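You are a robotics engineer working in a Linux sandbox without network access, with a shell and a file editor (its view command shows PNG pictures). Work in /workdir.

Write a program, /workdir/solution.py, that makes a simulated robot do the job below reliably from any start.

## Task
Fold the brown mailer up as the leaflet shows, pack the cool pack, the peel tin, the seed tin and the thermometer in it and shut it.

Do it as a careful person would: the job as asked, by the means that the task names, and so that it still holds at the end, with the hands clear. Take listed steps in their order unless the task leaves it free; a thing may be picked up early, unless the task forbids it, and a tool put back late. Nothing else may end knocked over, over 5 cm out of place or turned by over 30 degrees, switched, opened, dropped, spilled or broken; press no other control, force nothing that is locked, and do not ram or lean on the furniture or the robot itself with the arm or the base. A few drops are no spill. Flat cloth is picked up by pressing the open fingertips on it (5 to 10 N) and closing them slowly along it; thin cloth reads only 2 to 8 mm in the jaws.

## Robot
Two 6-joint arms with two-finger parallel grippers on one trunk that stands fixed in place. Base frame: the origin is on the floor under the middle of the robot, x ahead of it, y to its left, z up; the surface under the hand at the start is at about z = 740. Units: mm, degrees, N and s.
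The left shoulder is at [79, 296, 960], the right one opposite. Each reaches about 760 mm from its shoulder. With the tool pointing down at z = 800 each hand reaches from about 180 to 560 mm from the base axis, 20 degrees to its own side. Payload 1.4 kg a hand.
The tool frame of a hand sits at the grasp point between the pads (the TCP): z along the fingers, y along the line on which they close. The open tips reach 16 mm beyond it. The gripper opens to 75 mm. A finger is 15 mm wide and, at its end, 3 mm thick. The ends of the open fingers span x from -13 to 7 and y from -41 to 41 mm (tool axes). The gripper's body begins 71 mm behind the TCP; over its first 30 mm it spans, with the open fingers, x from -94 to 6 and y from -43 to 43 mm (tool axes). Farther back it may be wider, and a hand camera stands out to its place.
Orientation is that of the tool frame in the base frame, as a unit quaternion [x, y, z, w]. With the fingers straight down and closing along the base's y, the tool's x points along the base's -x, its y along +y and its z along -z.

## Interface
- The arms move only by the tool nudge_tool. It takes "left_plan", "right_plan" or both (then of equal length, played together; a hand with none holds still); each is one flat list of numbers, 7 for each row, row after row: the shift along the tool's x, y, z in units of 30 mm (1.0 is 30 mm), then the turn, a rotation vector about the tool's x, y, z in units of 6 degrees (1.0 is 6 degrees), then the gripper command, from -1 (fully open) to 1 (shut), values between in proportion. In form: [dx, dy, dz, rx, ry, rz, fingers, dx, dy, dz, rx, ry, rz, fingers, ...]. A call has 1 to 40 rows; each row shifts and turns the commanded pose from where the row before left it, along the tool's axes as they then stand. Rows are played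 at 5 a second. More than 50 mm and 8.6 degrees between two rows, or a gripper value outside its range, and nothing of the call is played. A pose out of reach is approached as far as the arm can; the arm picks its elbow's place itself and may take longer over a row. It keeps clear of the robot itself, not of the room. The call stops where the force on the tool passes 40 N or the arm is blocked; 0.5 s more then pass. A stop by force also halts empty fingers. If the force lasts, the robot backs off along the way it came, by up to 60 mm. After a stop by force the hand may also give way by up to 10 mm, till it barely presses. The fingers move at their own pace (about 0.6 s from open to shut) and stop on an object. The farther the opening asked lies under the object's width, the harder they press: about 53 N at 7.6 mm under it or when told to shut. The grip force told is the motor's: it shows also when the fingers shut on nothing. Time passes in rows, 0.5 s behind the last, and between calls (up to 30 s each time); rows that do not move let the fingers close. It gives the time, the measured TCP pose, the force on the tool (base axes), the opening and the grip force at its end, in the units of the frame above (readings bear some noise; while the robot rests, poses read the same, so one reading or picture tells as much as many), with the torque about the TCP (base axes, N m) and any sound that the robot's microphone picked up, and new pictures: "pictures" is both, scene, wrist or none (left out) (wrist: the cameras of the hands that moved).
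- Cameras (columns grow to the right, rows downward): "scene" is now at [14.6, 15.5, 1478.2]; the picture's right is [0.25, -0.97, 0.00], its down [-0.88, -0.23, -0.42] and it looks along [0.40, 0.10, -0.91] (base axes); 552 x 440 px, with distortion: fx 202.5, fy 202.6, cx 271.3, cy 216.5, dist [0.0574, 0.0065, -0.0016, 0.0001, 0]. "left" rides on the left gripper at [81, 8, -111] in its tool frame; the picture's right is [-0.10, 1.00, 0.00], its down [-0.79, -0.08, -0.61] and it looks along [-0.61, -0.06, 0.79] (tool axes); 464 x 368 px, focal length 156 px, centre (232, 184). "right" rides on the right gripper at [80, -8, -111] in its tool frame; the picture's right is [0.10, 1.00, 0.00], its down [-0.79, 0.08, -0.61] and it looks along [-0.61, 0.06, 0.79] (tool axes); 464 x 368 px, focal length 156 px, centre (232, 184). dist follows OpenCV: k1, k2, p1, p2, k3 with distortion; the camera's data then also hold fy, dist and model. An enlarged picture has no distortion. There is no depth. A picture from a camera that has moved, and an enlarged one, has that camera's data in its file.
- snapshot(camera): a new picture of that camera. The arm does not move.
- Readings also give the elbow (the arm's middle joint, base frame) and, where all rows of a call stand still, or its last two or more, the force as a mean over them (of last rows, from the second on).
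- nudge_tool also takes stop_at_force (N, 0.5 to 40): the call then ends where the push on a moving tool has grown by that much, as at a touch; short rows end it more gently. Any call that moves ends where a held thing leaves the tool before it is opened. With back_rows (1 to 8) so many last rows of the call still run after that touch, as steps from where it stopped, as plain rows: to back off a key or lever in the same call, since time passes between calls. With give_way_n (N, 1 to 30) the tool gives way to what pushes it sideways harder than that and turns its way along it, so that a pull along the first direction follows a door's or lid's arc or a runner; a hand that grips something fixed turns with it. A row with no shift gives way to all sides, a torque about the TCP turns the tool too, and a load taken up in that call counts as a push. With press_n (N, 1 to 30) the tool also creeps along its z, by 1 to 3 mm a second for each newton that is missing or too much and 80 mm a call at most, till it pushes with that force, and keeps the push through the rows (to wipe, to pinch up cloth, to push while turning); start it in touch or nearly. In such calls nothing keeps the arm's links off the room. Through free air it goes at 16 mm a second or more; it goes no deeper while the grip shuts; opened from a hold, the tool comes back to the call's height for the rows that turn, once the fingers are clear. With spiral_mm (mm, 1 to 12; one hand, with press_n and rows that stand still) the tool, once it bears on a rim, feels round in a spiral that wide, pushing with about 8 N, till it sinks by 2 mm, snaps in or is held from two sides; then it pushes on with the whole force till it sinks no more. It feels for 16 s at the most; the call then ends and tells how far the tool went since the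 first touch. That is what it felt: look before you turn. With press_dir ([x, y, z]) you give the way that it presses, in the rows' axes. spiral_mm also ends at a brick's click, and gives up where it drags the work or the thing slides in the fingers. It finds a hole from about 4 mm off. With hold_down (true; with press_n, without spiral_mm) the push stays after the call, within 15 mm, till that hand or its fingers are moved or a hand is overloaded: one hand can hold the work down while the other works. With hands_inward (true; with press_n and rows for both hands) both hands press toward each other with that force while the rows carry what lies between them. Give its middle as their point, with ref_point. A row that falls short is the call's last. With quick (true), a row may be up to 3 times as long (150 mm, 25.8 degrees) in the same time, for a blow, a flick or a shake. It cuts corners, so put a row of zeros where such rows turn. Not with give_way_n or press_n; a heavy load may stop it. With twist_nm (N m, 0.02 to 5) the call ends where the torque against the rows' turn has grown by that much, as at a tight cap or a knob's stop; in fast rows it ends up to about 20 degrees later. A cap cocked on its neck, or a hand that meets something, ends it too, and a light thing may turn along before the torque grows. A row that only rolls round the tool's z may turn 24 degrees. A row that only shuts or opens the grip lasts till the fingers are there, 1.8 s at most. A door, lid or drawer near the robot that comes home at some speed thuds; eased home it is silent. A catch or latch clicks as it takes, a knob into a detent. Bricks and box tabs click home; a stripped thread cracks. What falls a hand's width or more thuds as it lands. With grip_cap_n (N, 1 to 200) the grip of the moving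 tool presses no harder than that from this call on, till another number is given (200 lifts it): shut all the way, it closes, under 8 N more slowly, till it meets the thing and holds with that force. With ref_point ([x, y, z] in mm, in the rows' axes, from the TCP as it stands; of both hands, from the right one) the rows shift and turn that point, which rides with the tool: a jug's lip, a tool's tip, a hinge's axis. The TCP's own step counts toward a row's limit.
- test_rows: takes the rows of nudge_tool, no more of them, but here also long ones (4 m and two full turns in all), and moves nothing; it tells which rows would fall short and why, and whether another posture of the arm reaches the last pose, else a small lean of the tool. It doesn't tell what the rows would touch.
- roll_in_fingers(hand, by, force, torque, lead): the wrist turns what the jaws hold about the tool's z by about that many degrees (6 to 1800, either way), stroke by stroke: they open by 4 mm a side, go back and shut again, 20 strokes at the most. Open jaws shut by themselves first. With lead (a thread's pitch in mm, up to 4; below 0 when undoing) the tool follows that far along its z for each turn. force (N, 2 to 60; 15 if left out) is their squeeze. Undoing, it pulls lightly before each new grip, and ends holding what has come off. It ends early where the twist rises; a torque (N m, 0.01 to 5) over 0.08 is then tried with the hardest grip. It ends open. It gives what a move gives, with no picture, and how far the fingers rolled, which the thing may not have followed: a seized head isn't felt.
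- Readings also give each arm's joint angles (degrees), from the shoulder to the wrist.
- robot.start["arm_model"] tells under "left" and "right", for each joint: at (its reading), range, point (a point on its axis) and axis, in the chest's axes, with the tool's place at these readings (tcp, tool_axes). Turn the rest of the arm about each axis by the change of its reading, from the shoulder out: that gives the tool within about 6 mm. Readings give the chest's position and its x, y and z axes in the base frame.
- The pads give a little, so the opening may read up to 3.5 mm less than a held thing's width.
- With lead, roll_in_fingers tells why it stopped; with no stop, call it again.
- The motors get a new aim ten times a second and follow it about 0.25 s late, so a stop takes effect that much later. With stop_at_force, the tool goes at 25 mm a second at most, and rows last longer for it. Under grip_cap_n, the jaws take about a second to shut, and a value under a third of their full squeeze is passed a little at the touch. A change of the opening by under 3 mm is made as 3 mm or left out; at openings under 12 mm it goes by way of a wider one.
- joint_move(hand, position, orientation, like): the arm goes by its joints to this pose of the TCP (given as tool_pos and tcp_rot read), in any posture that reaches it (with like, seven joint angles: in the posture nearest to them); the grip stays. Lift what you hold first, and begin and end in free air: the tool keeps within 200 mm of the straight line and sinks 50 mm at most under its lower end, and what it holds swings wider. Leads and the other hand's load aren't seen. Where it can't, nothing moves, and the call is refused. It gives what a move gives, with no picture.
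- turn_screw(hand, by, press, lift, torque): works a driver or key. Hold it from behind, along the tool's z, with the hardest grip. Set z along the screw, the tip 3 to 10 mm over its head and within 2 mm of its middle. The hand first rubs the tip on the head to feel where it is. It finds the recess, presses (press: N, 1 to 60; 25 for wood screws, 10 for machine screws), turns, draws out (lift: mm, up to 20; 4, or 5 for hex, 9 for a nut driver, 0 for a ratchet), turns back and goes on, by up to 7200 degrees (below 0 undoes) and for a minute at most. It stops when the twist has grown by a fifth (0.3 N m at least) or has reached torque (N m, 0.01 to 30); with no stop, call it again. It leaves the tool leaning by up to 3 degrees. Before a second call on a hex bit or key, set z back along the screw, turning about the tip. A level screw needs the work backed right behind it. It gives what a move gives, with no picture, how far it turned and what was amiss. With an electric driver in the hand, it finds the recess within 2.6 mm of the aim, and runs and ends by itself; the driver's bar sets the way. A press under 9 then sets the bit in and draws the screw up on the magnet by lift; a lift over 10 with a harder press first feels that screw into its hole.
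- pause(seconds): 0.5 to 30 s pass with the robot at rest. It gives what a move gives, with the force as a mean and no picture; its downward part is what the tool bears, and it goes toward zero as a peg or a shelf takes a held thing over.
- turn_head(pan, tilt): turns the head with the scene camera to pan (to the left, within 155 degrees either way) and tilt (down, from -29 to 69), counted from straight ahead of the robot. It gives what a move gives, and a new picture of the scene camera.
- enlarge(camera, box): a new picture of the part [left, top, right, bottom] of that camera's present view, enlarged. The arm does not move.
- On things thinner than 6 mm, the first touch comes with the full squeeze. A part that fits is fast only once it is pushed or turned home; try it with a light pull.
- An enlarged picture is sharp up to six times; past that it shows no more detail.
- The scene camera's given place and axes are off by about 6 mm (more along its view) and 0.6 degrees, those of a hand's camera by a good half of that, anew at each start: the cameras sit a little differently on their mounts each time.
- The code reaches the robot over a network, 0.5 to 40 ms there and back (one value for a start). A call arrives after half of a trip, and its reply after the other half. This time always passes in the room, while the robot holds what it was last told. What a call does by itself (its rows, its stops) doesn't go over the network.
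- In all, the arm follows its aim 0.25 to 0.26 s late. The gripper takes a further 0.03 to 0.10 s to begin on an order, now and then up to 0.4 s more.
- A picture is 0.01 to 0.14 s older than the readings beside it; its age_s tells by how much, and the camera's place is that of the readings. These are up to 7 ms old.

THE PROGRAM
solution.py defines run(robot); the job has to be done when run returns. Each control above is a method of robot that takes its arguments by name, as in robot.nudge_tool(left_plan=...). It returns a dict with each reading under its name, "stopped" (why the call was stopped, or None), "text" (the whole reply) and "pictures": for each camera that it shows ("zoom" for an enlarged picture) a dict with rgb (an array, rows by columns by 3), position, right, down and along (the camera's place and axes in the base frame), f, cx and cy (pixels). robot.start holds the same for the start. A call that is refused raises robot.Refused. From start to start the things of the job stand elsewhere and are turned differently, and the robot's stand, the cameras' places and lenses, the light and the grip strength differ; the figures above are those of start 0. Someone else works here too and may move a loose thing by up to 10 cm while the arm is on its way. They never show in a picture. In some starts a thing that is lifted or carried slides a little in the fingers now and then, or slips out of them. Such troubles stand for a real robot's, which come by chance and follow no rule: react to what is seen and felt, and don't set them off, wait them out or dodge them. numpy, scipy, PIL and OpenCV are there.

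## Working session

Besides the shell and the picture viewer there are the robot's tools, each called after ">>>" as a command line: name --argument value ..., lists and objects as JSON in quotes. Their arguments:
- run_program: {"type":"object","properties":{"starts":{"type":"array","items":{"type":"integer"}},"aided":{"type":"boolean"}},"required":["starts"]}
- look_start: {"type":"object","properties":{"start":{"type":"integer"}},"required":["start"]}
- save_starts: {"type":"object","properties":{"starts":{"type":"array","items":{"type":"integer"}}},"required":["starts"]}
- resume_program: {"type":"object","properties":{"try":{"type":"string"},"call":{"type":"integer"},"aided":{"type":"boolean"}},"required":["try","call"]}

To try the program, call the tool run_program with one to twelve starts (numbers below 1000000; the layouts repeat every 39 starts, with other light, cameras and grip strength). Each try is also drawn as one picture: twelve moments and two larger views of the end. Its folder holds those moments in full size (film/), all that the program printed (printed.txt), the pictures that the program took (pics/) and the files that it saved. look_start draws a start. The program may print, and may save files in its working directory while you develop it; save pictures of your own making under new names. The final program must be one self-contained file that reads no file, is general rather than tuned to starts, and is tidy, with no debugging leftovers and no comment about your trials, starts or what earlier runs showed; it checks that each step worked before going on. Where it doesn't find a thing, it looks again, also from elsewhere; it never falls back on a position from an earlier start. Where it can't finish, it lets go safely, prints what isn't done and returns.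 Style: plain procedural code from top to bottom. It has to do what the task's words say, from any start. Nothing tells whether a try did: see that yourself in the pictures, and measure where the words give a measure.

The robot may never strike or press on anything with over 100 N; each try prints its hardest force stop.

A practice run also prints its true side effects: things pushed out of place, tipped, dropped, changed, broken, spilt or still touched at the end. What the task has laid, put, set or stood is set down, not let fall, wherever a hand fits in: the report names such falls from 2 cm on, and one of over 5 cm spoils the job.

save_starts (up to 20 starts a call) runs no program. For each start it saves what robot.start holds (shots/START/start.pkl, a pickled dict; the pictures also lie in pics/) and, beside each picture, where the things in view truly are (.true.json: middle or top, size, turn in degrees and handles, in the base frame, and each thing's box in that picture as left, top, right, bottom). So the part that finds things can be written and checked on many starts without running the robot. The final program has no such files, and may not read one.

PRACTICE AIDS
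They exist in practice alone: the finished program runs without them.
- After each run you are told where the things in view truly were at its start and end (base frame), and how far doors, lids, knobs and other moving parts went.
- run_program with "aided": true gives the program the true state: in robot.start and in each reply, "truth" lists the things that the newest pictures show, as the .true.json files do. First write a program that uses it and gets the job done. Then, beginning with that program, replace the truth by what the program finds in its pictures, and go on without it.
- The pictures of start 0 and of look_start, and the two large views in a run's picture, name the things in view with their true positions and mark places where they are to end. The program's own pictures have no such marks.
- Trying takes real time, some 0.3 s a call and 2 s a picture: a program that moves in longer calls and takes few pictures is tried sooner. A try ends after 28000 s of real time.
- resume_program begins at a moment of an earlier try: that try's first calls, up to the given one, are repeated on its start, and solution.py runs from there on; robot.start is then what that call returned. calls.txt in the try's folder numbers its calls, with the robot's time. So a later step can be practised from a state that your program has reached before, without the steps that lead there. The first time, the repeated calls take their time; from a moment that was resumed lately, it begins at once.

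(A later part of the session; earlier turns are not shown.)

```bash
cd /workdir && cat src/c_arm.py src/d_sight.py
```

```text
# ---------------------------------------------------------------- the arms

SIDE = {'left': 1, 'right': -1}
OTHER = {'left': 'right', 'right': 'left'}
TIP = np.array([0, 0, 16.0])
LIMITS = np.array([[-148, 173], [-88, 118], [2, 175], [-88, 88], [2, 178], [-118, 118]])
STIFFNESS = np.array([200, 330, 250, 27, 30, 10]) * np.pi / 180  # N m per degree
PLAY = np.array([.12, .3, .12, .55, .6, .55])  # degrees by which friction makes a joint trail
SAG = np.array([0, .02, .13, .55, .7, 1.0])  # degrees per N m of weight that the readings do not show
MASSES = np.array([0, 1.4, 1.0, .45, .4, .7])
MOUNT = {'left': twist(np.array([80.45, 7.72, -111.41, -.496, -.5476, 1.6018])),
         'right': twist(np.array([80.48, -7.76, -110.64, -.5337, -.4833, 1.4155]))}
HAND_CORNERS = np.array([(x, y, z) for y in (-30, 30) for x, z in
                         ((6, 16), (-92, -56), (-94, -101), (97, -96), (97, -130), (-80, -200), (-8, -200))])


def forward(hand, q):
    """The tool's pose, and a point and the direction of each joint's axis."""
    s = SIDE[hand]
    points = np.array([[60, 300 * s, 919], [80, 300 * s, 960], [80, 300 * s, 1224],
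                       [20, 300 * s, 1469], [-19.5, 300 * s, 1543], [20, 300 * s, 1543]])
    joints = np.array([[0, 0, -s], [0, 1, 0], [0, 1, 0], [0, 1, 0], [-s, 0, 0], [0, 1, 0]])
    T, P, A = np.eye(4), [], []
    for point, joint, angle in zip(points, joints, q):
        P.append(xf(T, point))
        A.append(T[:3, :3] @ joint)
        R = rot(joint, angle)
        T = T @ pose(R, point - R @ point)
    return T @ pose([[1, 0, 0], [0, 0, -s], [0, s, 0]], [64, 133.7 * s, 1543]), np.array(P), np.array(A)


def inverse(hand, T):
    """The joint angles, elbow up, and how far they are from their limits: below 0 is out of reach."""
    s, x, z = SIDE[hand], T[:3, 0], T[:3, 2]
    wrist = T[:3, 3] - 166.3 * z - 44 * x - [60, 300 * s, 960]
    q1 = azimuth(wrist)
    out, across = np.array([cs(q1), sn(q1), 0]), np.array([-sn(q1), cs(q1), 0])
    pitch = azimuth([z[2], z @ out]) % 360
    r, h = wrist @ out - 20 - 74 * sn(pitch), wrist[2] - 74 * cs(pitch)
    upper, fore = 264, np.hypot(245, 60)
    bend = np.degrees(np.arccos(np.clip((r * r + h * h - upper ** 2 - fore ** 2) / (2 * upper * fore), -1, 1)))
    q2 = azimuth([h, r]) - azimuth([upper + fore * cs(bend), fore * sn(bend)])
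    q3 = bend + azimuth([245, 60])
    q5 = np.degrees(np.arccos(np.clip(-s * (z @ across), -1, 1)))
    axis5 = out * cs(pitch) - UP * sn(pitch)
    q = np.array([-s * q1, q2, q3, pitch - q2 - q3, q5, azimuth([axis5 @ x, -s * (np.cross(axis5, x) @ z)])])
    return q, min((q - LIMITS[:, 0]).min(), (LIMITS[:, 1] - q).min(), (upper + fore - np.hypot(r, h)) / 2)


def room(hand, T):
    """How far a pose is from the arm's limits and from the robot's own stand; below 0 it cannot be taken."""
    P = xf(T, HAND_CORNERS)
    return min(inverse(hand, T)[1], np.maximum(P[:, 0] - 162, P[:, 2] - 885).min() / 2)


def weight_torques(hand, q):
    T, P, A = forward(hand, q)
    centres = np.array([P[0], (P[1] + P[2]) / 2, (P[2] + P[3]) / 2, P[4], P[5], xf(T, [-35, 0, -100])])
    return np.array([np.cross(9.8e-3 * MASSES[j:] @ (centres[j:] - P[j]), -UP) @ A[j] for j in range(6)])


def joint_errors(errors, torques):
    """An arm's errors: six joint offsets, six of its camera's mount, six additions to the sag, three of its shoulder."""
    return errors[:6] + (SAG + errors[12:18]) * torques


def true_pose(hand, errors, q, torques):
    return shift(errors[18:]) @ forward(hand, q + joint_errors(errors, torques))[0]


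def mount(hand, errors):
    return MOUNT[hand] @ twist(np.r_[errors[6:9], np.radians(errors[9:12])])


def reading(hand):
    return pose(Rotation.from_quat(G['reply'][hand + '_tcp_rot']).as_matrix(), G['reply'][hand + '_tool_pos'])


def where(hand):
    """The hand's true pose."""
    q = inverse(hand, reading(hand))[0]
    return true_pose(hand, G[hand]['errors'], q, weight_torques(hand, q))


def width(hand):
    return G['reply'][hand + '_grip_width']


# ---------------------------------------------------------------- moving
# A goal holds a hand's pose T, the point of the tool that does the work, the force F there and the opening w.

def call(name, **arguments):
    try:
        reply = getattr(G['robot'], name)(**arguments)
    except G['robot'].Refused as why:
        for hand in SIDE:
            take_stock(hand)
        raise Stopped(why) from None
    if 'left_tool_pos' in reply:
        G['reply'] = reply
    dbg(log(name, reply, args=arguments))
    return reply


def axes(z, x):
    """Tool axes with the fingers along z and the camera's side as near to x as can be."""
    z = np.array(z, float) / norm(z)
    x = x - z * (z @ x)
    return np.array([x / norm(x), np.cross(z, x) / norm(x), z]).T


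def aim(lean, toward):
    """Fingers leant from straight down toward an azimuth, the camera trailing."""
    return rot(UP, toward) @ rot([0, -1, 0], lean) @ np.diag([-1, 1, -1])


def lowest(R):
    """The lowest point of the shut fingertips."""
    corners = np.array([(x, y, 16) for x in (-6, 6.5) for y in (-3, 3)])
    return corners[corners @ R[2] < (corners @ R[2]).min() + 1].mean(0)


def goal(R, p, point=TIP, F=(0, 0, 0), w=0):
    point = np.array(point, float)
    return dict(T=pose(R, p - R @ point), point=point, F=np.array(F, float), w=w)


def moved(g, T):
    return dict(g, T=T @ g['T'], F=T[:3, :3] @ g['F'])


def at_mailer(*arguments, **named):
    """A goal given in the mailer's frame."""
    return moved(goal(*arguments, **named), G['B'])


def stay(hand, **changes):
    return dict(G[hand]['goal'], **changes)


def drawn_back(g, mm, up=0):
    return dict(moved(g, shift(up * UP - mm * g['T'][:3, 2])), F=np.zeros(3))


def take_stock(hand):
    """After a stop the robot aims the hand at where it is."""
    G[hand].update(goal=stay(hand, T=where(hand), F=np.zeros(3)), sent=reading(hand), adrift=True,
                   q=inverse(hand, reading(hand))[0])


def in_reach(hand, g):
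    """The goal, tilted about its working point by the least that brings it within the arm's range."""
    p = xf(g['T'], g['point'])
    for tilt in range(0, 41, 2):
        turns = [rot([cs(a), sn(a), 0], tilt) for a in range(0, 360 if tilt else 1, 45)]
        T = max((pose(R, p - R @ p) @ g['T'] for R in turns), key=lambda T: room(hand, T))
        if room(hand, T) > 2:
            dbg(tilt and say('TILTED', hand, tilt))
            return dict(g, T=T)
    raise Stopped('out of reach')


def blend(hand, a, b, t, by_joints):
    g = {k: a[k] + t * (b[k] - a[k]) for k in ('point', 'F', 'w')}
    if by_joints and t < 1:
        qa, qb = inverse(hand, a['T'])[0], inverse(hand, b['T'])[0]
        return in_reach(hand, dict(g, T=forward(hand, qa + t * (qb - qa))[0]))
    return dict(g, T=between(a['T'] @ shift(a['point']), b['T'] @ shift(b['point']), t) @ shift(-g['point']))


def command(hand, g):
    """The pose to ask for so that the goal comes true, in spite of the joints' errors, softness and friction."""
    arm = G[hand]
    q = inverse(hand, shift(-arm['errors'][18:]) @ g['T'])[0]
    _, P, A = forward(hand, q)
    torques = (np.cross((xf(g['T'], g['point']) - P) / 1e3, g['F']) * A).sum(1)
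    q = q - joint_errors(arm['errors'], weight_torques(hand, q))
    arm.update(trailing=np.clip(arm['trailing'] + (q - arm['q']) / .4, -1, 1), q=q)
    return forward(hand, q + torques / STIFFNESS + PLAY * arm['trailing'])[0]


def rows_to(goals, mm, deg, by_joints):
    """The rows that take each hand from its last goal to the one given."""
    rows = {hand: [] for hand in goals}
    steps = max(max(*gap(stay(h)['T'], g['T']) / (mm, deg), norm(g['F'] - stay(h)['F']) / 8, 1) for h, g in goals.items())
    for t in np.linspace(0, 1, int(np.ceil(steps)) + 1)[1:]:
        now = {h: blend(h, stay(h), g, t, by_joints) for h, g in goals.items()}
        asked = {h: command(h, g) for h, g in now.items()}
        parts = int(max(max(gap(G[h]['sent'], T) / (48, 8.4)) for h, T in asked.items())) + 1
        for h, T in asked.items():
            poses = [between(G[h]['sent'], T, k / parts) for k in range(parts + 1)]
            for D in (inv(A) @ B for A, B in zip(poses, poses[1:])):
                rows[h].append([*D[:3, 3] / 30, *np.degrees(rotvec(D[:3, :3])) / 6, np.clip(1 - now[h]['w'] / 37.5, -1, 1)])
            G[h]['sent'] = T
    for h, g in goals.items():
        G[h]['goal'] = g
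    return rows


def drive(ways, mm=30, deg=7, settle=0, by_joints=False, carrying=False, **options):
    """Takes the hands through their goals together, so many mm and degrees a row; raises Stopped at a stop."""
    ways = {h: [in_reach(h, g) for g in (way if isinstance(way, list) else [way])] for h, way in ways.items()}
    pressing = {h: stay(h) for h in SIDE if h not in ways and norm(stay(h)['F'])}
    rows, ends = {h: [] for h in ways}, []
    for i in range(max(map(len, ways.values()))):
        for h, more in rows_to({h: way[min(i, len(way) - 1)] for h, way in ways.items()}, mm, deg, by_joints).items():
            rows[h] += more
        ends.append(len(rows[h]))
    rows = {h: r + [[0] * 6 + r[-1][6:]] * settle for h, r in rows.items()}
    for first in range(0, ends[-1] + settle, 40):
        reply = call('nudge_tool', **{h + '_plan': np.ravel(r[first:first + 40]).tolist() for h, r in rows.items()}, **options)
        why = reply['stopped'] or ''
        short = [h for h in ways if h + ' hand out of reach' in reply['text']]
        for h in SIDE if why else short:
            take_stock(h)
        row = re.search(r'row (\d+)', why)
        if 'left the tool' in why and not carrying:  # card that leaves the fingers is no reason to stop
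            done = np.searchsorted(ends, first + int(row[1])) if row else len(ends)
            rest = {h: way[min(done, len(way) - 1):] for h, way in ways.items()}
            return drive({**rest, **pressing}, mm, deg, settle, by_joints, **options)
        if why or short:
            raise Stopped(why or 'out of reach')


def travel(ways, **options):
    drive(ways, 42, 7.5, by_joints=True, **options)


def bear(hand, newtons):
    """Corrects the hand's height until it presses down that hard; returns by how much."""
    total = 0
    for _ in range(2):
        excess = G['reply'][hand + '_contact_force'][2] - newtons
        if abs(excess) > 3.5:
            rise = np.clip(excess / 2.2, -5, 5)
            drive({hand: moved(stay(hand), shift(rise * UP))})
            total += rise
    return total


def above(g, height):
    """The goal with the fingertips lifted to that height over the table."""
    return dict(moved(g, shift((TABLE + height - xf(g['T'], TIP)[2]) * UP)), F=np.zeros(3))


def home(hand, w=75, out=310):
    return goal(aim(20, (out - 390) * .44 * SIDE[hand]), [295, out * SIDE[hand], 890], w=w)


def go_home(*hands, out=310):
    """Takes the hands out of the head camera's view of the work."""
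    travel({h: home(h, stay(h)['w'], out) for h in hands or SIDE})
    for h in hands or SIDE:
        if G[h]['adrift']:
            T = G[h]['sent']
            call('joint_move', hand=h, position=T[:3, 3].tolist(), like=G['reply'][h + '_joint angles'],
                 orientation=Rotation.from_matrix(T[:3, :3]).as_quat().tolist())
            G[h]['adrift'] = False


def withdraw():
    """After a mishap: lets go, and draws the hands back and up and home; tells whether they got there."""
    for back, up in (60, 15), (20, 70), (0, 120):
        try:
            low = [h for h in SIDE if gap(stay(h)['T'], home(h)['T'])[0] > 60]
            for h in low:
                drive({h: stay(h, F=np.zeros(3), w=max(width(h) + 12, stay(h)['w']) if width(h) > 1 else 0)}, grip_cap_n=200)
            for h in low:
                g = drawn_back(stay(h), back, up)
                drive({h: [g, above(g, max(150, xf(g['T'], TIP)[2] - TABLE))]})
            go_home()
            return True
        except Stopped:
            continue
    return False
# ---------------------------------------------------------------- pictures

def camera(p):
    return pose(Rotation.from_matrix(np.transpose([p['right'], p['down'], p['along']])).as_matrix(), p['position'])


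def project(p, X):
    """The pixels of points in a picture."""
    d = xf(inv(p['pose']), X)
    return d[..., :2] / np.maximum(d[..., 2:], 1) * p['f'] + [p['cx'] - .5, p['cy'] - .5]


def on_table(p):
    """The point of the table's plane that each pixel shows."""
    rows, cols = np.indices(p['rgb'].shape[:2]) + .5
    d = np.dstack([(cols - p['cx']) / p['f'], (rows - p['cy']) / p['f'], np.ones_like(cols)]) @ p['pose'][:3, :3].T
    return p['pose'][:3, 3] + d * (TABLE - p['pose'][2, 3]) / np.minimum(d[..., 2:], -.01)


def zoom(centre, radius):
    """The head camera's picture of what lies within that radius of a point."""
    head = G['head']
    size = head['size']
    half = size * np.clip(head['f'] * radius / xf(inv(head['pose']), centre)[2] / size[0], 1 / 12, .49)
    middle = np.clip(project(head, centre), half, size - half)
    p = call('enlarge', camera='scene', box=[*(middle - half), *(middle + half)])['pictures']['zoom']
    return dict(p, pose=camera(p) @ G['eye'])


def overview():
    return zoom([430, 0, TABLE], 740)


def hand_view(hand):
    p = call('snapshot', camera=hand)['pictures'][hand]
    return dict(p, pose=where(hand) @ mount(hand, G[hand]['errors']))


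def blur(image, px):
    return cv2.GaussianBlur(np.float32(image), (0, 0), px)


def sample(image, q):
    return map_coordinates(image, [q[..., 1], q[..., 0]], order=1)


def grid(*ranges):
    return np.stack(np.meshgrid(*ranges, indexing='ij'), -1).reshape(-1, len(ranges))


def tints(p):
    """Brightness, red against blue and green against both, as logarithms."""
    r, g, b = np.log(blur(p['rgb'], .7) + 4).transpose(2, 0, 1)
    return np.dstack([(r + g + b) / 3, r - b, g - (r + b) / 2])


def arms_in(p):
    """The pixels in which an arm or the robot's stand may be."""
    mask = np.uint8(on_table(p)[..., 0] < 200)
    for hand in SIDE:
        T, P, _ = forward(hand, inverse(hand, reading(hand))[0])
        fingers, rod = xf(T, [[0, -25, -10], [0, 25, -10]]), xf(T, [[0, 0, -118], [85, 0, -114]])
        for a, b, r in (P[2], P[3], 55), (P[3], P[4], 60), (P[5], xf(T, [-44, 0, -70]), 64), (*fingers, 30), (*rod, 22):
            for c in np.linspace(a, b, 8):
                cv2.circle(mask, project(p, c).astype(int), int(r * p['f'] / max(xf(inv(p['pose']), c)[2], 60)), 1, -1)
    return mask > 0


def against_table(p):
    """The tints, counted from those of the bare table in the same picture."""
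    t = tints(p)
    bare = (on_table(p)[..., 0] > G['edge'] + 6) & (abs(t[..., :2] - G['grey'][:2]) < [.7, .15]).all(2)
    return t - (np.median(t[bare], 0) if bare.sum() > 500 else G['grey'])


def survey_table(p):
    """Finds the table's colour and its near edge."""
    t, X, arms = tints(p), on_table(p), arms_in(p)
    middle = t[(abs(X[..., 0] - 480) < 110) & (abs(X[..., 1]) < 520) & ~arms]
    G['grey'] = np.median(middle[abs(middle[:, 1] - np.percentile(middle[:, 1], 25)) < .1], 0)
    bare = (abs(t[..., :2] - G['grey'][:2]) < [.5, .13]).all(2)
    xs = np.arange(440, 203, -4)
    q = project(p, grid(xs, np.arange(-520, 521, 5), [TABLE]))
    share = sample(np.float32(bare & ~arms), q).reshape(len(xs), -1).sum(1) / sample(np.float32(~arms), q).reshape(len(xs), -1).sum(1)
    G['edge'] = next((x for x, s in zip(xs, share) if s < .3), xs[-1])


def placed(points, places):
    """A set of points at each of many places (x, y, yaw) on the table."""
    (u, v, z), x, y, c, s = points.T, places[:, :1], places[:, 1:2], cs(places[:, 2:]), sn(places[:, 2:])
    return np.dstack([x + c * u - s * v, y + s * u + c * v, TABLE + z + 0 * x])


def gathered(p, image, points, places):
    """For each place, the mean of an image at the points."""
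    return sample(image, project(p, placed(points, places))).mean(1)


def edge_strength(J, q, d):
    """How plain an edge is at the pixels q that runs in the directions d."""
    xx, xy, yy = (sample(j, q) for j in J)
    tx, ty = np.moveaxis(d, -1, 0) / (norm(d, axis=-1) + 1e-6)
    across, along = xx * ty * ty - 2 * xy * tx * ty + yy * tx * tx, xx * tx * tx + 2 * xy * tx * ty + yy * ty * ty
    return np.sqrt(np.maximum(across - .3 * along, 0))


def edge_tensor(t):
    gx, gy = (cv2.Sobel(t[..., :2], -1, *d, scale=1 / 8) for d in ((1, 0), (0, 1)))
    return [blur((a * b).sum(2), 1.2) for a, b in ((gx, gx), (gx, gy), (gy, gy))]


# ---------------------------------------------------------------- finding the mailer and the angles of its creases

LOOPS = [np.array([(u, v, CARD / 2) for u, v in panel[3]]) for panel in PANELS.values()]
EDGE_AT = np.c_[EDGE, np.full(len(EDGE), CARD / 2), np.ones(len(EDGE))]
EDGE_ALONG = np.c_[-EDGE_OUT[:, 1], EDGE_OUT[:, 0], np.zeros((len(EDGE), 2))]


def card_points(folds, step=18):
    """Points spread over the card as it is folded."""
    P = grid(np.arange(-207, 208, step), np.arange(-108, 271, step), [CARD / 2])
    return np.concatenate([xf(F, P[panel_at(P[:, :2]) == i + 1]) for i, F in enumerate(frames(folds).values())])


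def evidence(p):
    """What speaks for card at each pixel, the edges there, and whether the pixel is free of the arms."""
    t = against_table(p)
    brown = np.clip((t[..., 1] - .22) / .1, -1, 1)
    arms = cv2.morphologyEx(np.uint8((brown < -.3) & arms_in(p)), cv2.MORPH_OPEN, np.ones((5, 5)))
    known = 1 - blur(cv2.dilate(arms, np.ones((7, 7))), 1)
    return brown * known * np.where(on_table(p)[..., 0] > G['edge'] + 6, 1, brown < 0), edge_tensor(t), known


def agreement(p, seen, B, folds):
    """How well the outline and the visible edges of the mailer, so placed and folded, match a picture."""
    brown, J, known = seen
    F = B @ np.array(list(frames(folds).values()))
    mask = np.zeros(brown.shape, np.uint8)
    for T, loop in zip(F, LOOPS):
        cv2.fillPoly(mask, [np.int32(project(p, xf(T, loop)) * 16)], 1, shift=4)
    X, D = (np.einsum('nij,nj->ni', F[EDGE_PANEL], A) for A in (EDGE_AT, EDGE_ALONG))
    eye, S = (inv(F) @ p['pose'][:, 3])[:, None, :3], X @ inv(F)[:, :3].transpose(0, 2, 1)
    t = (CARD / 2 - eye[..., 2]) / (S[..., 2] - eye[..., 2])
    met = panel_at(eye[..., :2] + t[..., None] * (S - eye)[..., :2]) == np.arange(1, len(F) + 1)[:, None]
    q = project(p, X[:, :3])
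    d = project(p, (X + D)[:, :3]) - q
    weight = ~(met & (t < .995)).any(0) * sample(known, q) * np.where(EDGE_GAP > 1, 4, 1.2) * norm(d, axis=1)
    drawn = np.zeros(brown.shape, np.float32)
    np.add.at(drawn, tuple(np.clip(q[:, ::-1] + .5, 0, np.array(brown.shape) - 1).astype(int).T), weight)
    weight /= np.maximum(5 * sample(blur(drawn, 2), q), 1)  # an edge of the picture counts once, however many lie on it
    return weight @ (np.tanh(edge_strength(J, q, d) / .09) - .4) + .15 * cv2.mean(brown, mask)[0] * cv2.countNonZero(mask)


def fit_mailer(p, seen, B, folds, free):
    """The place and folds that match best; free gives the creases that may have changed, each with its range."""
    names = list(free)
    start = np.r_[place_of(B), [folds.get(name, 0) for name in names]]
    low, high = np.array([(-1e4, 1e4)] * 3 + list(free.values())).T
    ways = list(np.diag([1, 1, .5] + [1] * len(names)))
    ways += [ways[3 + names.index(PANELS[name][0])] - ways[3 + i] for i, name in enumerate(names)
             if PANELS[name][0] in names and PANELS[name][2] == PANELS[PANELS[name][0]][2]]
    if 'back' in names:  # the floor shifts under walls whose tops stay
        ways.append(np.r_[B[:2, 1], 0, [{'front': -1.2, 'back': .8, 'lid': -.6}.get(name, 0) for name in names]] / 3)

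    def state(x):
        return flat(*x[:3]), {**folds, **dict(zip(names, x[3:]))}

    def scan(x, way, steps):
        return max(np.unique(np.clip(x + np.outer(steps, way), low, high), axis=0),
                   key=lambda x: agreement(p, seen, *state(x)) - 3 * np.log(1 + ((x - start)[3:] / 10) ** 2).sum())

    x = start
    for step in 4, 2, 1.5, .7, .3:
        for _ in range(12):
            before = x
            for way in ways[:3]:
                x = scan(x, way, step * np.arange(-2, 3))
            if (x == before).all():
                break
        for way in ways[3:] if step < 4 else []:
            x = scan(x, way, np.arange(-99, 100, 3) if step > 1 else step * np.arange(-4, 5))
    return state(x)


def search_mailer(p, turns):
    """Looks for the mailer all over the table, turned by up to so many degrees from how it lay."""
    places = grid(np.arange(220, 640, 16), np.arange(-320, 360, 16), place_of(G['B'])[2] + np.arange(-turns, turns + 1, 9))
    brown, points = blur(evidence(p)[0], 2), card_points(G['folds'])
    G['B'] = flat(*places[np.concatenate([gathered(p, brown, points, part) for part in np.array_split(places, 30)]).argmax()])


def mailer_view():
    X = xf(G['B'], card_points(G['folds']))
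    middle = (X.min(0) + X.max(0)) / 2
    return zoom(middle, 1.25 * norm(X - middle, axis=1).max() + 40)


def look(free=None):
    """Measures where the mailer is and how the free creases stand."""
    dbg(G.update(free=free))
    for turns in 27, 180, 180, 0:
        p = mailer_view()
        seen = evidence(p)
        B, folds = fit_mailer(p, seen, G['B'], G['folds'], free or {})
        points, place = card_points(folds), place_of(B)[None]
        cover = gathered(p, seen[0], points, place)[0] / (gathered(p, abs(seen[0]), points, place)[0] + .02)
        dbg(cover < .85 and say('COVER %.2f' % cover))
        if cover > .7:
            moved_by = gap(B, G['B'])
            G.update(B=B, folds=folds)
            dbg(report('look', free))
            return moved_by
        if turns:
            go_home(out=480)
            search_mailer(overview(), turns)
    raise Unfinished('the mailer is not to be found')
```

```bash
cd /workdir && cat src/e_calibrate.py src/f_things.py
```

```text
# ---------------------------------------------------------------- calibrating the arms and cameras on the flat blank

FINGER_ENDS = np.array([[6, -39, 15.5], [6, 39, 15.5]])
ARM_SPREAD = np.array([1, 1, 1, 2, 2, 2, 3, 3, 3, .35, .35, .35, 1e-3, .04, .1, .3, .4, .5, 4, 4, 1])
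EYE_SPREAD = np.array([6, 6, 10, .01, .01, .01])
# postures for the left hand's views: offset from the blank, height, turn of the hand, its lean, and where to
FIRST_VIEWS = [(0, 90, 850, -10, 10, -40), (20, 0, 820, -70, 25, -70), (-30, 30, 820, 30, 20, -20), (30, -10, 850, -30, 35, -50)]
SECOND_VIEWS = [(0, 130, 825, 0, 55, -90), (0, 70, 830, -110, 25, -100), (0, -20, 820, 0, 8, 0), (-10, 60, 820, 0, 35, -60)]


def fit_outline(p, B):
    """The camera's pose in the flat blank's frame, the weights of that pose, and the share of the outline matched."""
    rgb, C, free = p['rgb'].astype(float), inv(B) @ p['pose'], EDGE_GAP > 8
    warm, bright = blur(rgb[..., 0] - np.exp(G['grey'][1]) * rgb[..., 2], .6), rgb.sum(2)
    X = np.c_[EDGE[free], np.full(free.sum(), CARD)]

    def pixels(points, change=np.zeros(6)):
        return project(dict(p, pose=C @ twist(change)), points)

    for reach in 24, 16, 10, 6, 4, 3, 3:
        q = pixels(X)
        n = (pixels(X + EDGE_ALONG[free, :3] / 2) - q) @ [[0, 1], [-1, 0]]
        n /= norm(n, axis=1)[:, None] + 1e-9
        offsets = np.arange(-reach - 3, reach + 3.1, .5)
        Q = q[:, None] + n[:, None] * offsets[:, None]
        c, light = (map_coordinates(image, [Q[..., 1], Q[..., 0]], order=1, mode='nearest') for image in (warm, bright))
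        step = (c[:, 4:-8] - c[:, 8:-4]) * (light[:, 12:] > .45 * light[:, :-12])
        best = step[:, 1:-1].argmax(1) + 1
        a, b, c = (step[np.arange(len(q)), best + k] for k in (-1, 0, 1))
        off = offsets[6:-6][best] + .5 * np.clip(.5 * (a - c) / np.minimum(a - 2 * b + c, -1e-6), -1, 1)
        shown = (xf(inv(C), X)[:, 2] > 20) & ((q > 3) & (q < np.array(rgb.shape[1::-1]) - 4)).all(1)
        found = shown & (b > .25 * np.percentile(b, 80))
        J = np.transpose([((pixels(X, d) - q) * n).sum(1) / d.sum() for d in np.diag([.1] * 3 + [1e-3] * 3)])
        x = np.zeros(6)
        for k in range(1, 9):
            w = found / (1 + ((off - J @ x) / max(.35, reach / 3 / k)) ** 2) ** 2
            H = J.T @ (J * w[:, None]) + np.diag([1e-3] * 3 + [20] * 3) * reach
            x = np.linalg.solve(H, J.T @ (w * off))
        C = C @ twist(x)
    weights = inv(np.linalg.cholesky(.6 * inv(H) + np.diag([.5] * 3 + [np.radians(.08)] * 3) ** 2))
    return C, weights, (found & (abs(off - J @ x) < 1)).sum() / max(shown.sum(), 100)


def finger_end(p, guess):
    """The pixel of a dark fingertip near where it is expected, or None."""
    scale = p['f'] / 156.5
    left, top = np.round(guess - 11 * scale).astype(int).clip(0)
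    part = blur(p['rgb'].mean(2), .8)[top:int(guess[1] + 11 * scale), left:int(guess[0] + 11 * scale)]
    dark, light = np.percentile(part, 4), np.median(part[:len(part) // 4])
    labels = cv2.connectedComponents(np.uint8(part < (dark + light) / 2))[1]
    rows, cols = np.nonzero(labels == max(labels[-1], key=lambda k: k and (labels == k).sum()))
    if light > dark + 15 and rows.min() > 0:
        return np.array([left + cols[rows < rows.min() + 2 * scale].mean(), top + rows.min() - .5])


def hand_views(hand, postures):
    """The hand camera's poses over the blank in several postures, and where the fingertips are in its picture."""
    s, views, close = SIDE[hand], [], []
    x, y = np.clip(xf(G['B'], MIDDLE)[:2], (350, -130), (440, 130))
    for dx, dy, z, turn, lean, toward in postures:
        R = rot([sn(s * toward), -cs(s * toward), 0], lean) @ aim(0, s * turn)
        travel({hand: goal(R, [x + dx, y + s * dy, z], (0, 0, 0), w=75)}, settle=1)
        C, weights, share = fit_outline(hand_view(hand), G['B'])
        dbg(share < .5 and say('view', hand, '%.2f' % share))
        if share > .4:
            q = inverse(hand, reading(hand))[0]
            views.append((hand, (q, weight_torques(hand, q)), C, weights))
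        if z < 840:
            close.append(call('enlarge', camera=hand, box=[168, 113, 296, 214.5])['pictures']['zoom'])
    go_home(hand)
    p = dict(close[0], rgb=np.max([c['rgb'] for c in close], 0), pose=MOUNT[hand])
    ends = [(hand, dict(p, rgb=None), X, finger_end(p, project(p, X))) for X in FINGER_ENDS]
    return views, [end for end in ends if end[3] is not None]


def calibrate(postures):
    """Adds a round of views of the blank, and finds the errors of the arms and the head camera from all rounds."""
    (views, ends), (more_views, more_ends) = hand_views('left', postures), hand_views('right', postures)
    if look()[0] > 5 or min(len(views), len(more_views)) < 2:
        raise Stopped('the blank did not lie still')
    p = mailer_view()
    G['rounds'].append((place_of(G['B']), views + more_views + [('head', camera(p), *fit_outline(p, G['B'])[:2])]))
    G['ends'] += ends + more_ends

    def unpack(x):
        blanks = [flat(*place + 20 * change) for (place, _), change in zip(G['rounds'], x[48:].reshape(-1, 3))]
        return {'left': x[:21] * ARM_SPREAD, 'right': x[21:42] * ARM_SPREAD}, twist(x[42:48] * EYE_SPREAD), blanks

    def misfit(x):
        (errors, eye, blanks), rest = unpack(x), [x]
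        for B, (_, seen) in zip(blanks, G['rounds']):
            for by, read, C, weights in seen:
                T = read @ eye if by == 'head' else true_pose(by, errors[by], *read) @ mount(by, errors[by])
                E = inv(B @ C) @ T
                rest.append(weights @ np.r_[E[:3, 3], rotvec(E[:3, :3])])
        for hand, close, X, pixel in G['ends']:
            rest.append((project(dict(close, pose=mount(hand, errors[hand])), X) - pixel) * 450 / close['f'])
        return np.concatenate(rest)

    best = least_squares(misfit, np.zeros(48 + 3 * len(G['rounds'])), loss='soft_l1', f_scale=2.5, max_nfev=15)
    errors, G['eye'], (*_, G['B']) = unpack(best.x)
    for hand in SIDE:
        G[hand]['errors'] = errors[hand]
    dbg(say('calibrated', len(views + more_views), len(G['ends']), 'cost %.0f' % best.cost, 'eye', G['eye'][:3, 3], np.degrees(rotvec(G['eye'][:3, :3])), errors['left'][:6], errors['right'][:6]))
# ---------------------------------------------------------------- finding the things to be packed

THINGS = {'cool pack': (84, 50, 18), 'peel tin': (46, 46, 18), 'seed tin': (46, 46, 18), 'thermometer': (60, 32, 16)}


def outline(name, margin, z):
    """Points round a thing at a height, by so many millimetres outside it."""
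    length, breadth, _ = THINGS[name]
    P = np.c_[cs(np.arange(5, 360, 10)), sn(np.arange(5, 360, 10))]
    if length > breadth:
        P /= (P ** 10).sum(1)[:, None] ** .1
    return np.c_[P * [length / 2 + margin, breadth / 2 + margin], np.full(len(P), z)]


def likeness(name, t, J, px):
    """How much each pixel looks like the thing (blue, orange, gold, or colourless print), and how unlike what is round it."""
    warm, red = t[..., 1], t[..., 1] / 2 - t[..., 2]
    if name == 'peel tin':
        xx, xy, yy = (blur(j, px) for j in J)
        crossing = np.sqrt(np.maximum(xx + yy - np.hypot(xx - yy, 2 * xy), 0))
        coloured, dark = np.clip((abs(warm) - .15) / .12, 0, 1), np.clip((-blur(t[..., 0], px) - .45) / .25, 0, 1)
        busy = np.clip(np.sqrt(J[0] + J[2]) / .04 - .4, 0, 1.5)
        return np.tanh(crossing / .05) - 2 * coloured - 2 * dark, busy * (1 - blur(coloured, 1))
    orange = np.clip((red - .33) / .12, 0, 1)
    like = {'cool pack': np.clip((-warm - .25) / .2, 0, 1), 'thermometer': orange,
            'seed tin': np.clip((warm - .55) / .15, 0, 1) * (1 - 2 * orange)}[name]
    return like, like.clip(0)


def fit_thing(p, name, middle, reach, z=0):
    """The place (x, y, yaw) near the middle that looks most like the thing standing at that height, and its score."""
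    t, (length, breadth, height) = against_table(p), THINGS[name]
    J, px = edge_tensor(t), p['f'] / norm(p['pose'][:3, 3] - [*middle, TABLE])
    like, unlike = likeness(name, t, J, 4 * px)
    inside = np.concatenate([outline(name, margin, z + height)[::step] for margin, step in ((-3, 2), (-8, 3), (-14, 4))])
    around = outline(name, 16, z + 9)[::2]

    def rough(places):
        return gathered(p, like, inside, places) - gathered(p, unlike, around, places)

    def score(places):
        top, foot = (project(p, placed(outline(name, 0, z + h), places)) for h in (height - 1, 1))
        along = np.roll(top, 1, 1) - np.roll(top, -1, 1)
        out = along @ [[0, 1], [-1, 0]] / (norm(along, axis=2, keepdims=True) + 1e-6)
        out *= np.sign(((top - top.mean(1, keepdims=True)) * out).sum(2, keepdims=True)) * (1 + 1.5 * px)
        limb = np.where(((foot - top) * out).sum(2, keepdims=True) > 0, foot, top)
        if name == 'peel tin':
            return rough(places) + np.tanh(edge_strength(J, top, along) / .05).mean(1)
        return rough(places) + (sample(like, limb - out) - sample(unlike, limb + out)).mean(1)

    places = grid(*(np.arange(m - r, m + r + 1, 6) for m, r in zip(middle, np.broadcast_to(reach, 2))), [0])
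    turns = np.arange(0, 180, 20) if length > breadth else [0]
    places = (places[np.argsort(rough(places))[-300:], None] + np.outer(turns, UP)).reshape(-1, 3)
    for step in 2.5, 1, .4:
        near = np.arange(-3, 4) * step
        places = places[score(places).argmax()] + grid(near, near, 2 * near if length > breadth else [0])
    scores = score(places)
    return places[scores.argmax()], scores.max()


def in_mailer(place):
    return (abs(xf(inv(G['B']), [*place[:2], TABLE])[:2]) < (86, 56)).all()


def rest_height(name, place):
    """How high over the table a thing stands at a place: on the mailer's floor, or on what is packed there."""
    below = [p[3] + THINGS[other][2] for other, p in G['things'].items()
             if other in G['packed'] and other != name and norm(p[:2] - place[:2]) < 30]
    return max(below, default=CARD * in_mailer(place))


def find(name):
    """Finds a thing where it was last, or else anywhere on the table, with the hands out of the way."""
    for out in None, 480, 310, 560:
        place = G['things'].get(name)
        if out:
            go_home(out=out)
            place = fit_thing(overview(), name, (460, 0), (290, 620))[0]
        if place is not None:
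            z = rest_height(name, place)
            place, score = fit_thing(zoom([*place[:2], TABLE + z], 150), name, place[:2], 50, z)
            dbg(score < 1.2 and say(name, 'score %.2f' % score))
            if score > 1:
                G['things'][name] = np.r_[place, z]
                dbg(report_item(name))
                return
    raise Unfinished(f'the {name} is not to be found')


# ---------------------------------------------------------------- moving the things

def jaws(place, toward, lean, w, lift=0):
    """The hand astride a thing that stands at a place (x, y, yaw, height), or so much higher."""
    return goal(aim(lean, toward), [*place[:2], TABLE + place[3] + 12.5 + lift], (-2, 0, 9), w=w)


def obstacles(name):
    """Points on the raised parts of the mailer and on the other things."""
    card = xf(G['B'], card_points(G['folds'], 9))
    things = [placed(outline(other, margin, p[3] + THINGS[other][2]), p[None, :3])[0]
              for other, p in G['things'].items() if other != name for margin in (0, -10)]
    return np.concatenate([card[card[:, 2] > TABLE + 8]] + things)


def clearance(g, points):
    """How near the fingers and the gripper's body come to the points."""
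    x, y, z = xf(inv(g['T']), points).T
    back, thick = (np.interp(-z, [-16, 0, 20, 33, 56], sizes) for sizes in ([6, 15, 38, 50, 92], [3, 5.5, 10, 16, 28]))
    fingers = np.max([x - 6.5, -back - x, abs(y) - g['w'] / 2 - thick, g['w'] / 2 - abs(y), z - 16], 0)
    body = np.max([x - np.where(z < -96, 97, 6.5), -94 - x, abs(y) - 50, z + 56], 0)
    return min(fingers.min(), body.min())


def choose_grip(name, target, leans):
    """The hand, the way that it points and its lean that best take a thing and set it down at the target."""
    (length, breadth, _), place, points = THINGS[name], G['things'][name], obstacles(name)
    if length > breadth:
        towards = [(place[2] + turn + off, off) for turn in (0, 180) for off in (0, -12, 12, -25, 25, -35, 35)]
    else:
        towards = [(toward, 0) for toward in range(0, 360, 15)]
    grips = []
    for hand in SIDE:
        for lean in leans:
            there = min(room(hand, jaws(target, target[2], lean, 0, lift)['T']) for lift in (0, 80))
            for toward, off in towards:
                g = jaws(place, toward, lean, min(75, breadth + 28 + abs(off)))
                reach = min(there, room(hand, g['T']), room(hand, shift(40 * UP) @ g['T']))
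                clear = min(clearance(g, points), 12) if reach > 2.5 else 0
                if clear > 0:
                    worth = min(reach, 14) + 1.5 * clear - abs(off) / 3 - abs(lean - 25) / 10 + 5 * (SIDE[hand] * place[1] > 0)
                    grips.append((worth, hand, toward, off, lean, g['w']))
    return max(grips)[1:] if grips else None


def carry_over(hand, start, end):
    """Carries a thing level and low over the table, higher only across the mailer's walls."""
    shoulder, way = np.array([60, 300 * SIDE[hand], 0]), []
    a, b = (xf(g['T'], g['point']) for g in (start, end))
    rolls = [wrapped(azimuth(-g['T'][:, 0]) - azimuth(p - shoulder)) for g, p in ((start, a), (end, b))]
    for t in np.linspace(0, 1, 13):
        p = a + t * (b - a)
        turn = azimuth(p - shoulder) + np.interp(t, [.25, .8], rolls) - azimuth(-end['T'][:, 0])
        p[2] = TABLE + np.interp(norm(p[:2] - G['B'][:2, 3]), [170, 240], [100 if fold('front') > 30 else 48, 48])
        way.append(goal(rot(UP, turn) @ end['T'][:3, :3], p, end['point']))
    drive({hand: way}, 40, 7.5, carrying=True)


def set_down(hand, name, g):
    drive({hand: [moved(g, shift(18 * UP)), moved(g, shift(-1.5 * UP))]}, 10, settle=1, carrying=True)
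    dbg(sh('down', hand))
    drive({hand: dict(g, w=THINGS[name][1] + 9)}, settle=2, grip_cap_n=200)
    drive({hand: [drawn_back(stay(hand), 10, 18), above(drawn_back(stay(hand), 25), 110)]}, 20)


def move_thing(name, target, leans):
    """Takes a thing to the target (x, y, yaw, height); tells whether there was a grip for that."""
    grip = choose_grip(name, target, leans)
    dbg(say('grip', name, grip))
    if not grip:
        return False
    (hand, toward, off, lean, w), place, breadth = grip, G['things'][name], THINGS[name][1]
    travel({hand: [above(stay(hand, w=w), 150), jaws(place, toward, lean, w, 75)]}, settle=1)
    seen, score = fit_thing(hand_view(hand), name, place[:2], 60, place[3])
    dbg(say('near', seen - place[:3], '%.2f' % score))
    if score < .8 or norm(seen[:2] - place[:2]) > 25:
        raise Stopped('the thing is no longer there')
    place = G['things'][name] = np.r_[seen, place[3]]
    if THINGS[name][0] > breadth:
        toward += wrapped(seen[2] + off - toward, 180)
    drive({hand: [jaws(place, toward, lean, w, lift) for lift in (25, 0)]}, 15)
    drive({hand: stay(hand, w=0)}, settle=5, grip_cap_n=30)
    dbg(sh('holds', hand))
    if not breadth - 6 < width(hand) < breadth + 5:
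        raise Stopped('a bad grip')
    start, end = stay(hand), jaws(target, target[2], lean, 0)
    try:
        carry_over(hand, start, end)
        call('pause', seconds=.5)
        held = xf(where(hand), start['point']) - (TABLE + 12.5) * UP
        seen, score = fit_thing(hand_view(hand), name, held[:2], 15, held[2])
        slid = (seen[:2] - held[:2]) @ [cs(target[2]), sn(target[2])] * (score > .6)
        dbg(say('in hand', seen[:2] - held[:2], '%.2f' % score, width(hand)))
        if width(hand) < breadth - 8:
            raise Stopped('the thing has slipped out')
        G['things'][name] = target
        set_down(hand, name, moved(end, shift([-slid * cs(target[2]), -slid * sn(target[2]), 0])))
    except Stopped:
        if width(hand) > breadth - 8 and stay(hand)['w'] == 0:
            G['things'][name] = place
            carry_over(hand, stay(hand), start)
            set_down(hand, name, start)
        raise
    return True


def park(name, keep_clear):
    """Sets a thing down at its side of the table, away from the others and from the points to be kept clear."""
    s = np.sign(G['things'][name][1])
    spots = grid(np.arange(max(G['edge'] + 60, 330), 600, 15), s * np.arange(390, 501, 15))
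    others = np.array([p[:2] for other, p in G['things'].items() if other != name])
    free = np.minimum(norm(spots[:, None] - others, axis=2).min(1) - 110, norm(spots[:, None] - keep_clear, axis=2).min(1) - 85)
    spots = spots[np.argsort(norm(spots - (420, 400 * s), axis=1) - 10 * free.clip(None, 5))]
    if not any(move_thing(name, np.r_[spot, toward * s, 0], range(-30, 51, 10)) for spot in spots[:24:4] for toward in (0, 60, -60)):
        raise Unfinished(f'the {name} is out of reach')


def pack(name, u, base=None):
    """Packs a thing on the floor of the mailer, or on another thing."""
    spot = G['things'][base][:2] if base else xf(G['B'], [u, 4, 0])[:2]
    if not move_thing(name, np.r_[spot, place_of(G['B'])[2] + 90, rest_height(name, spot)], range(20, 41, 5)):
        park(name, G['B'][None, :2, 3])
```

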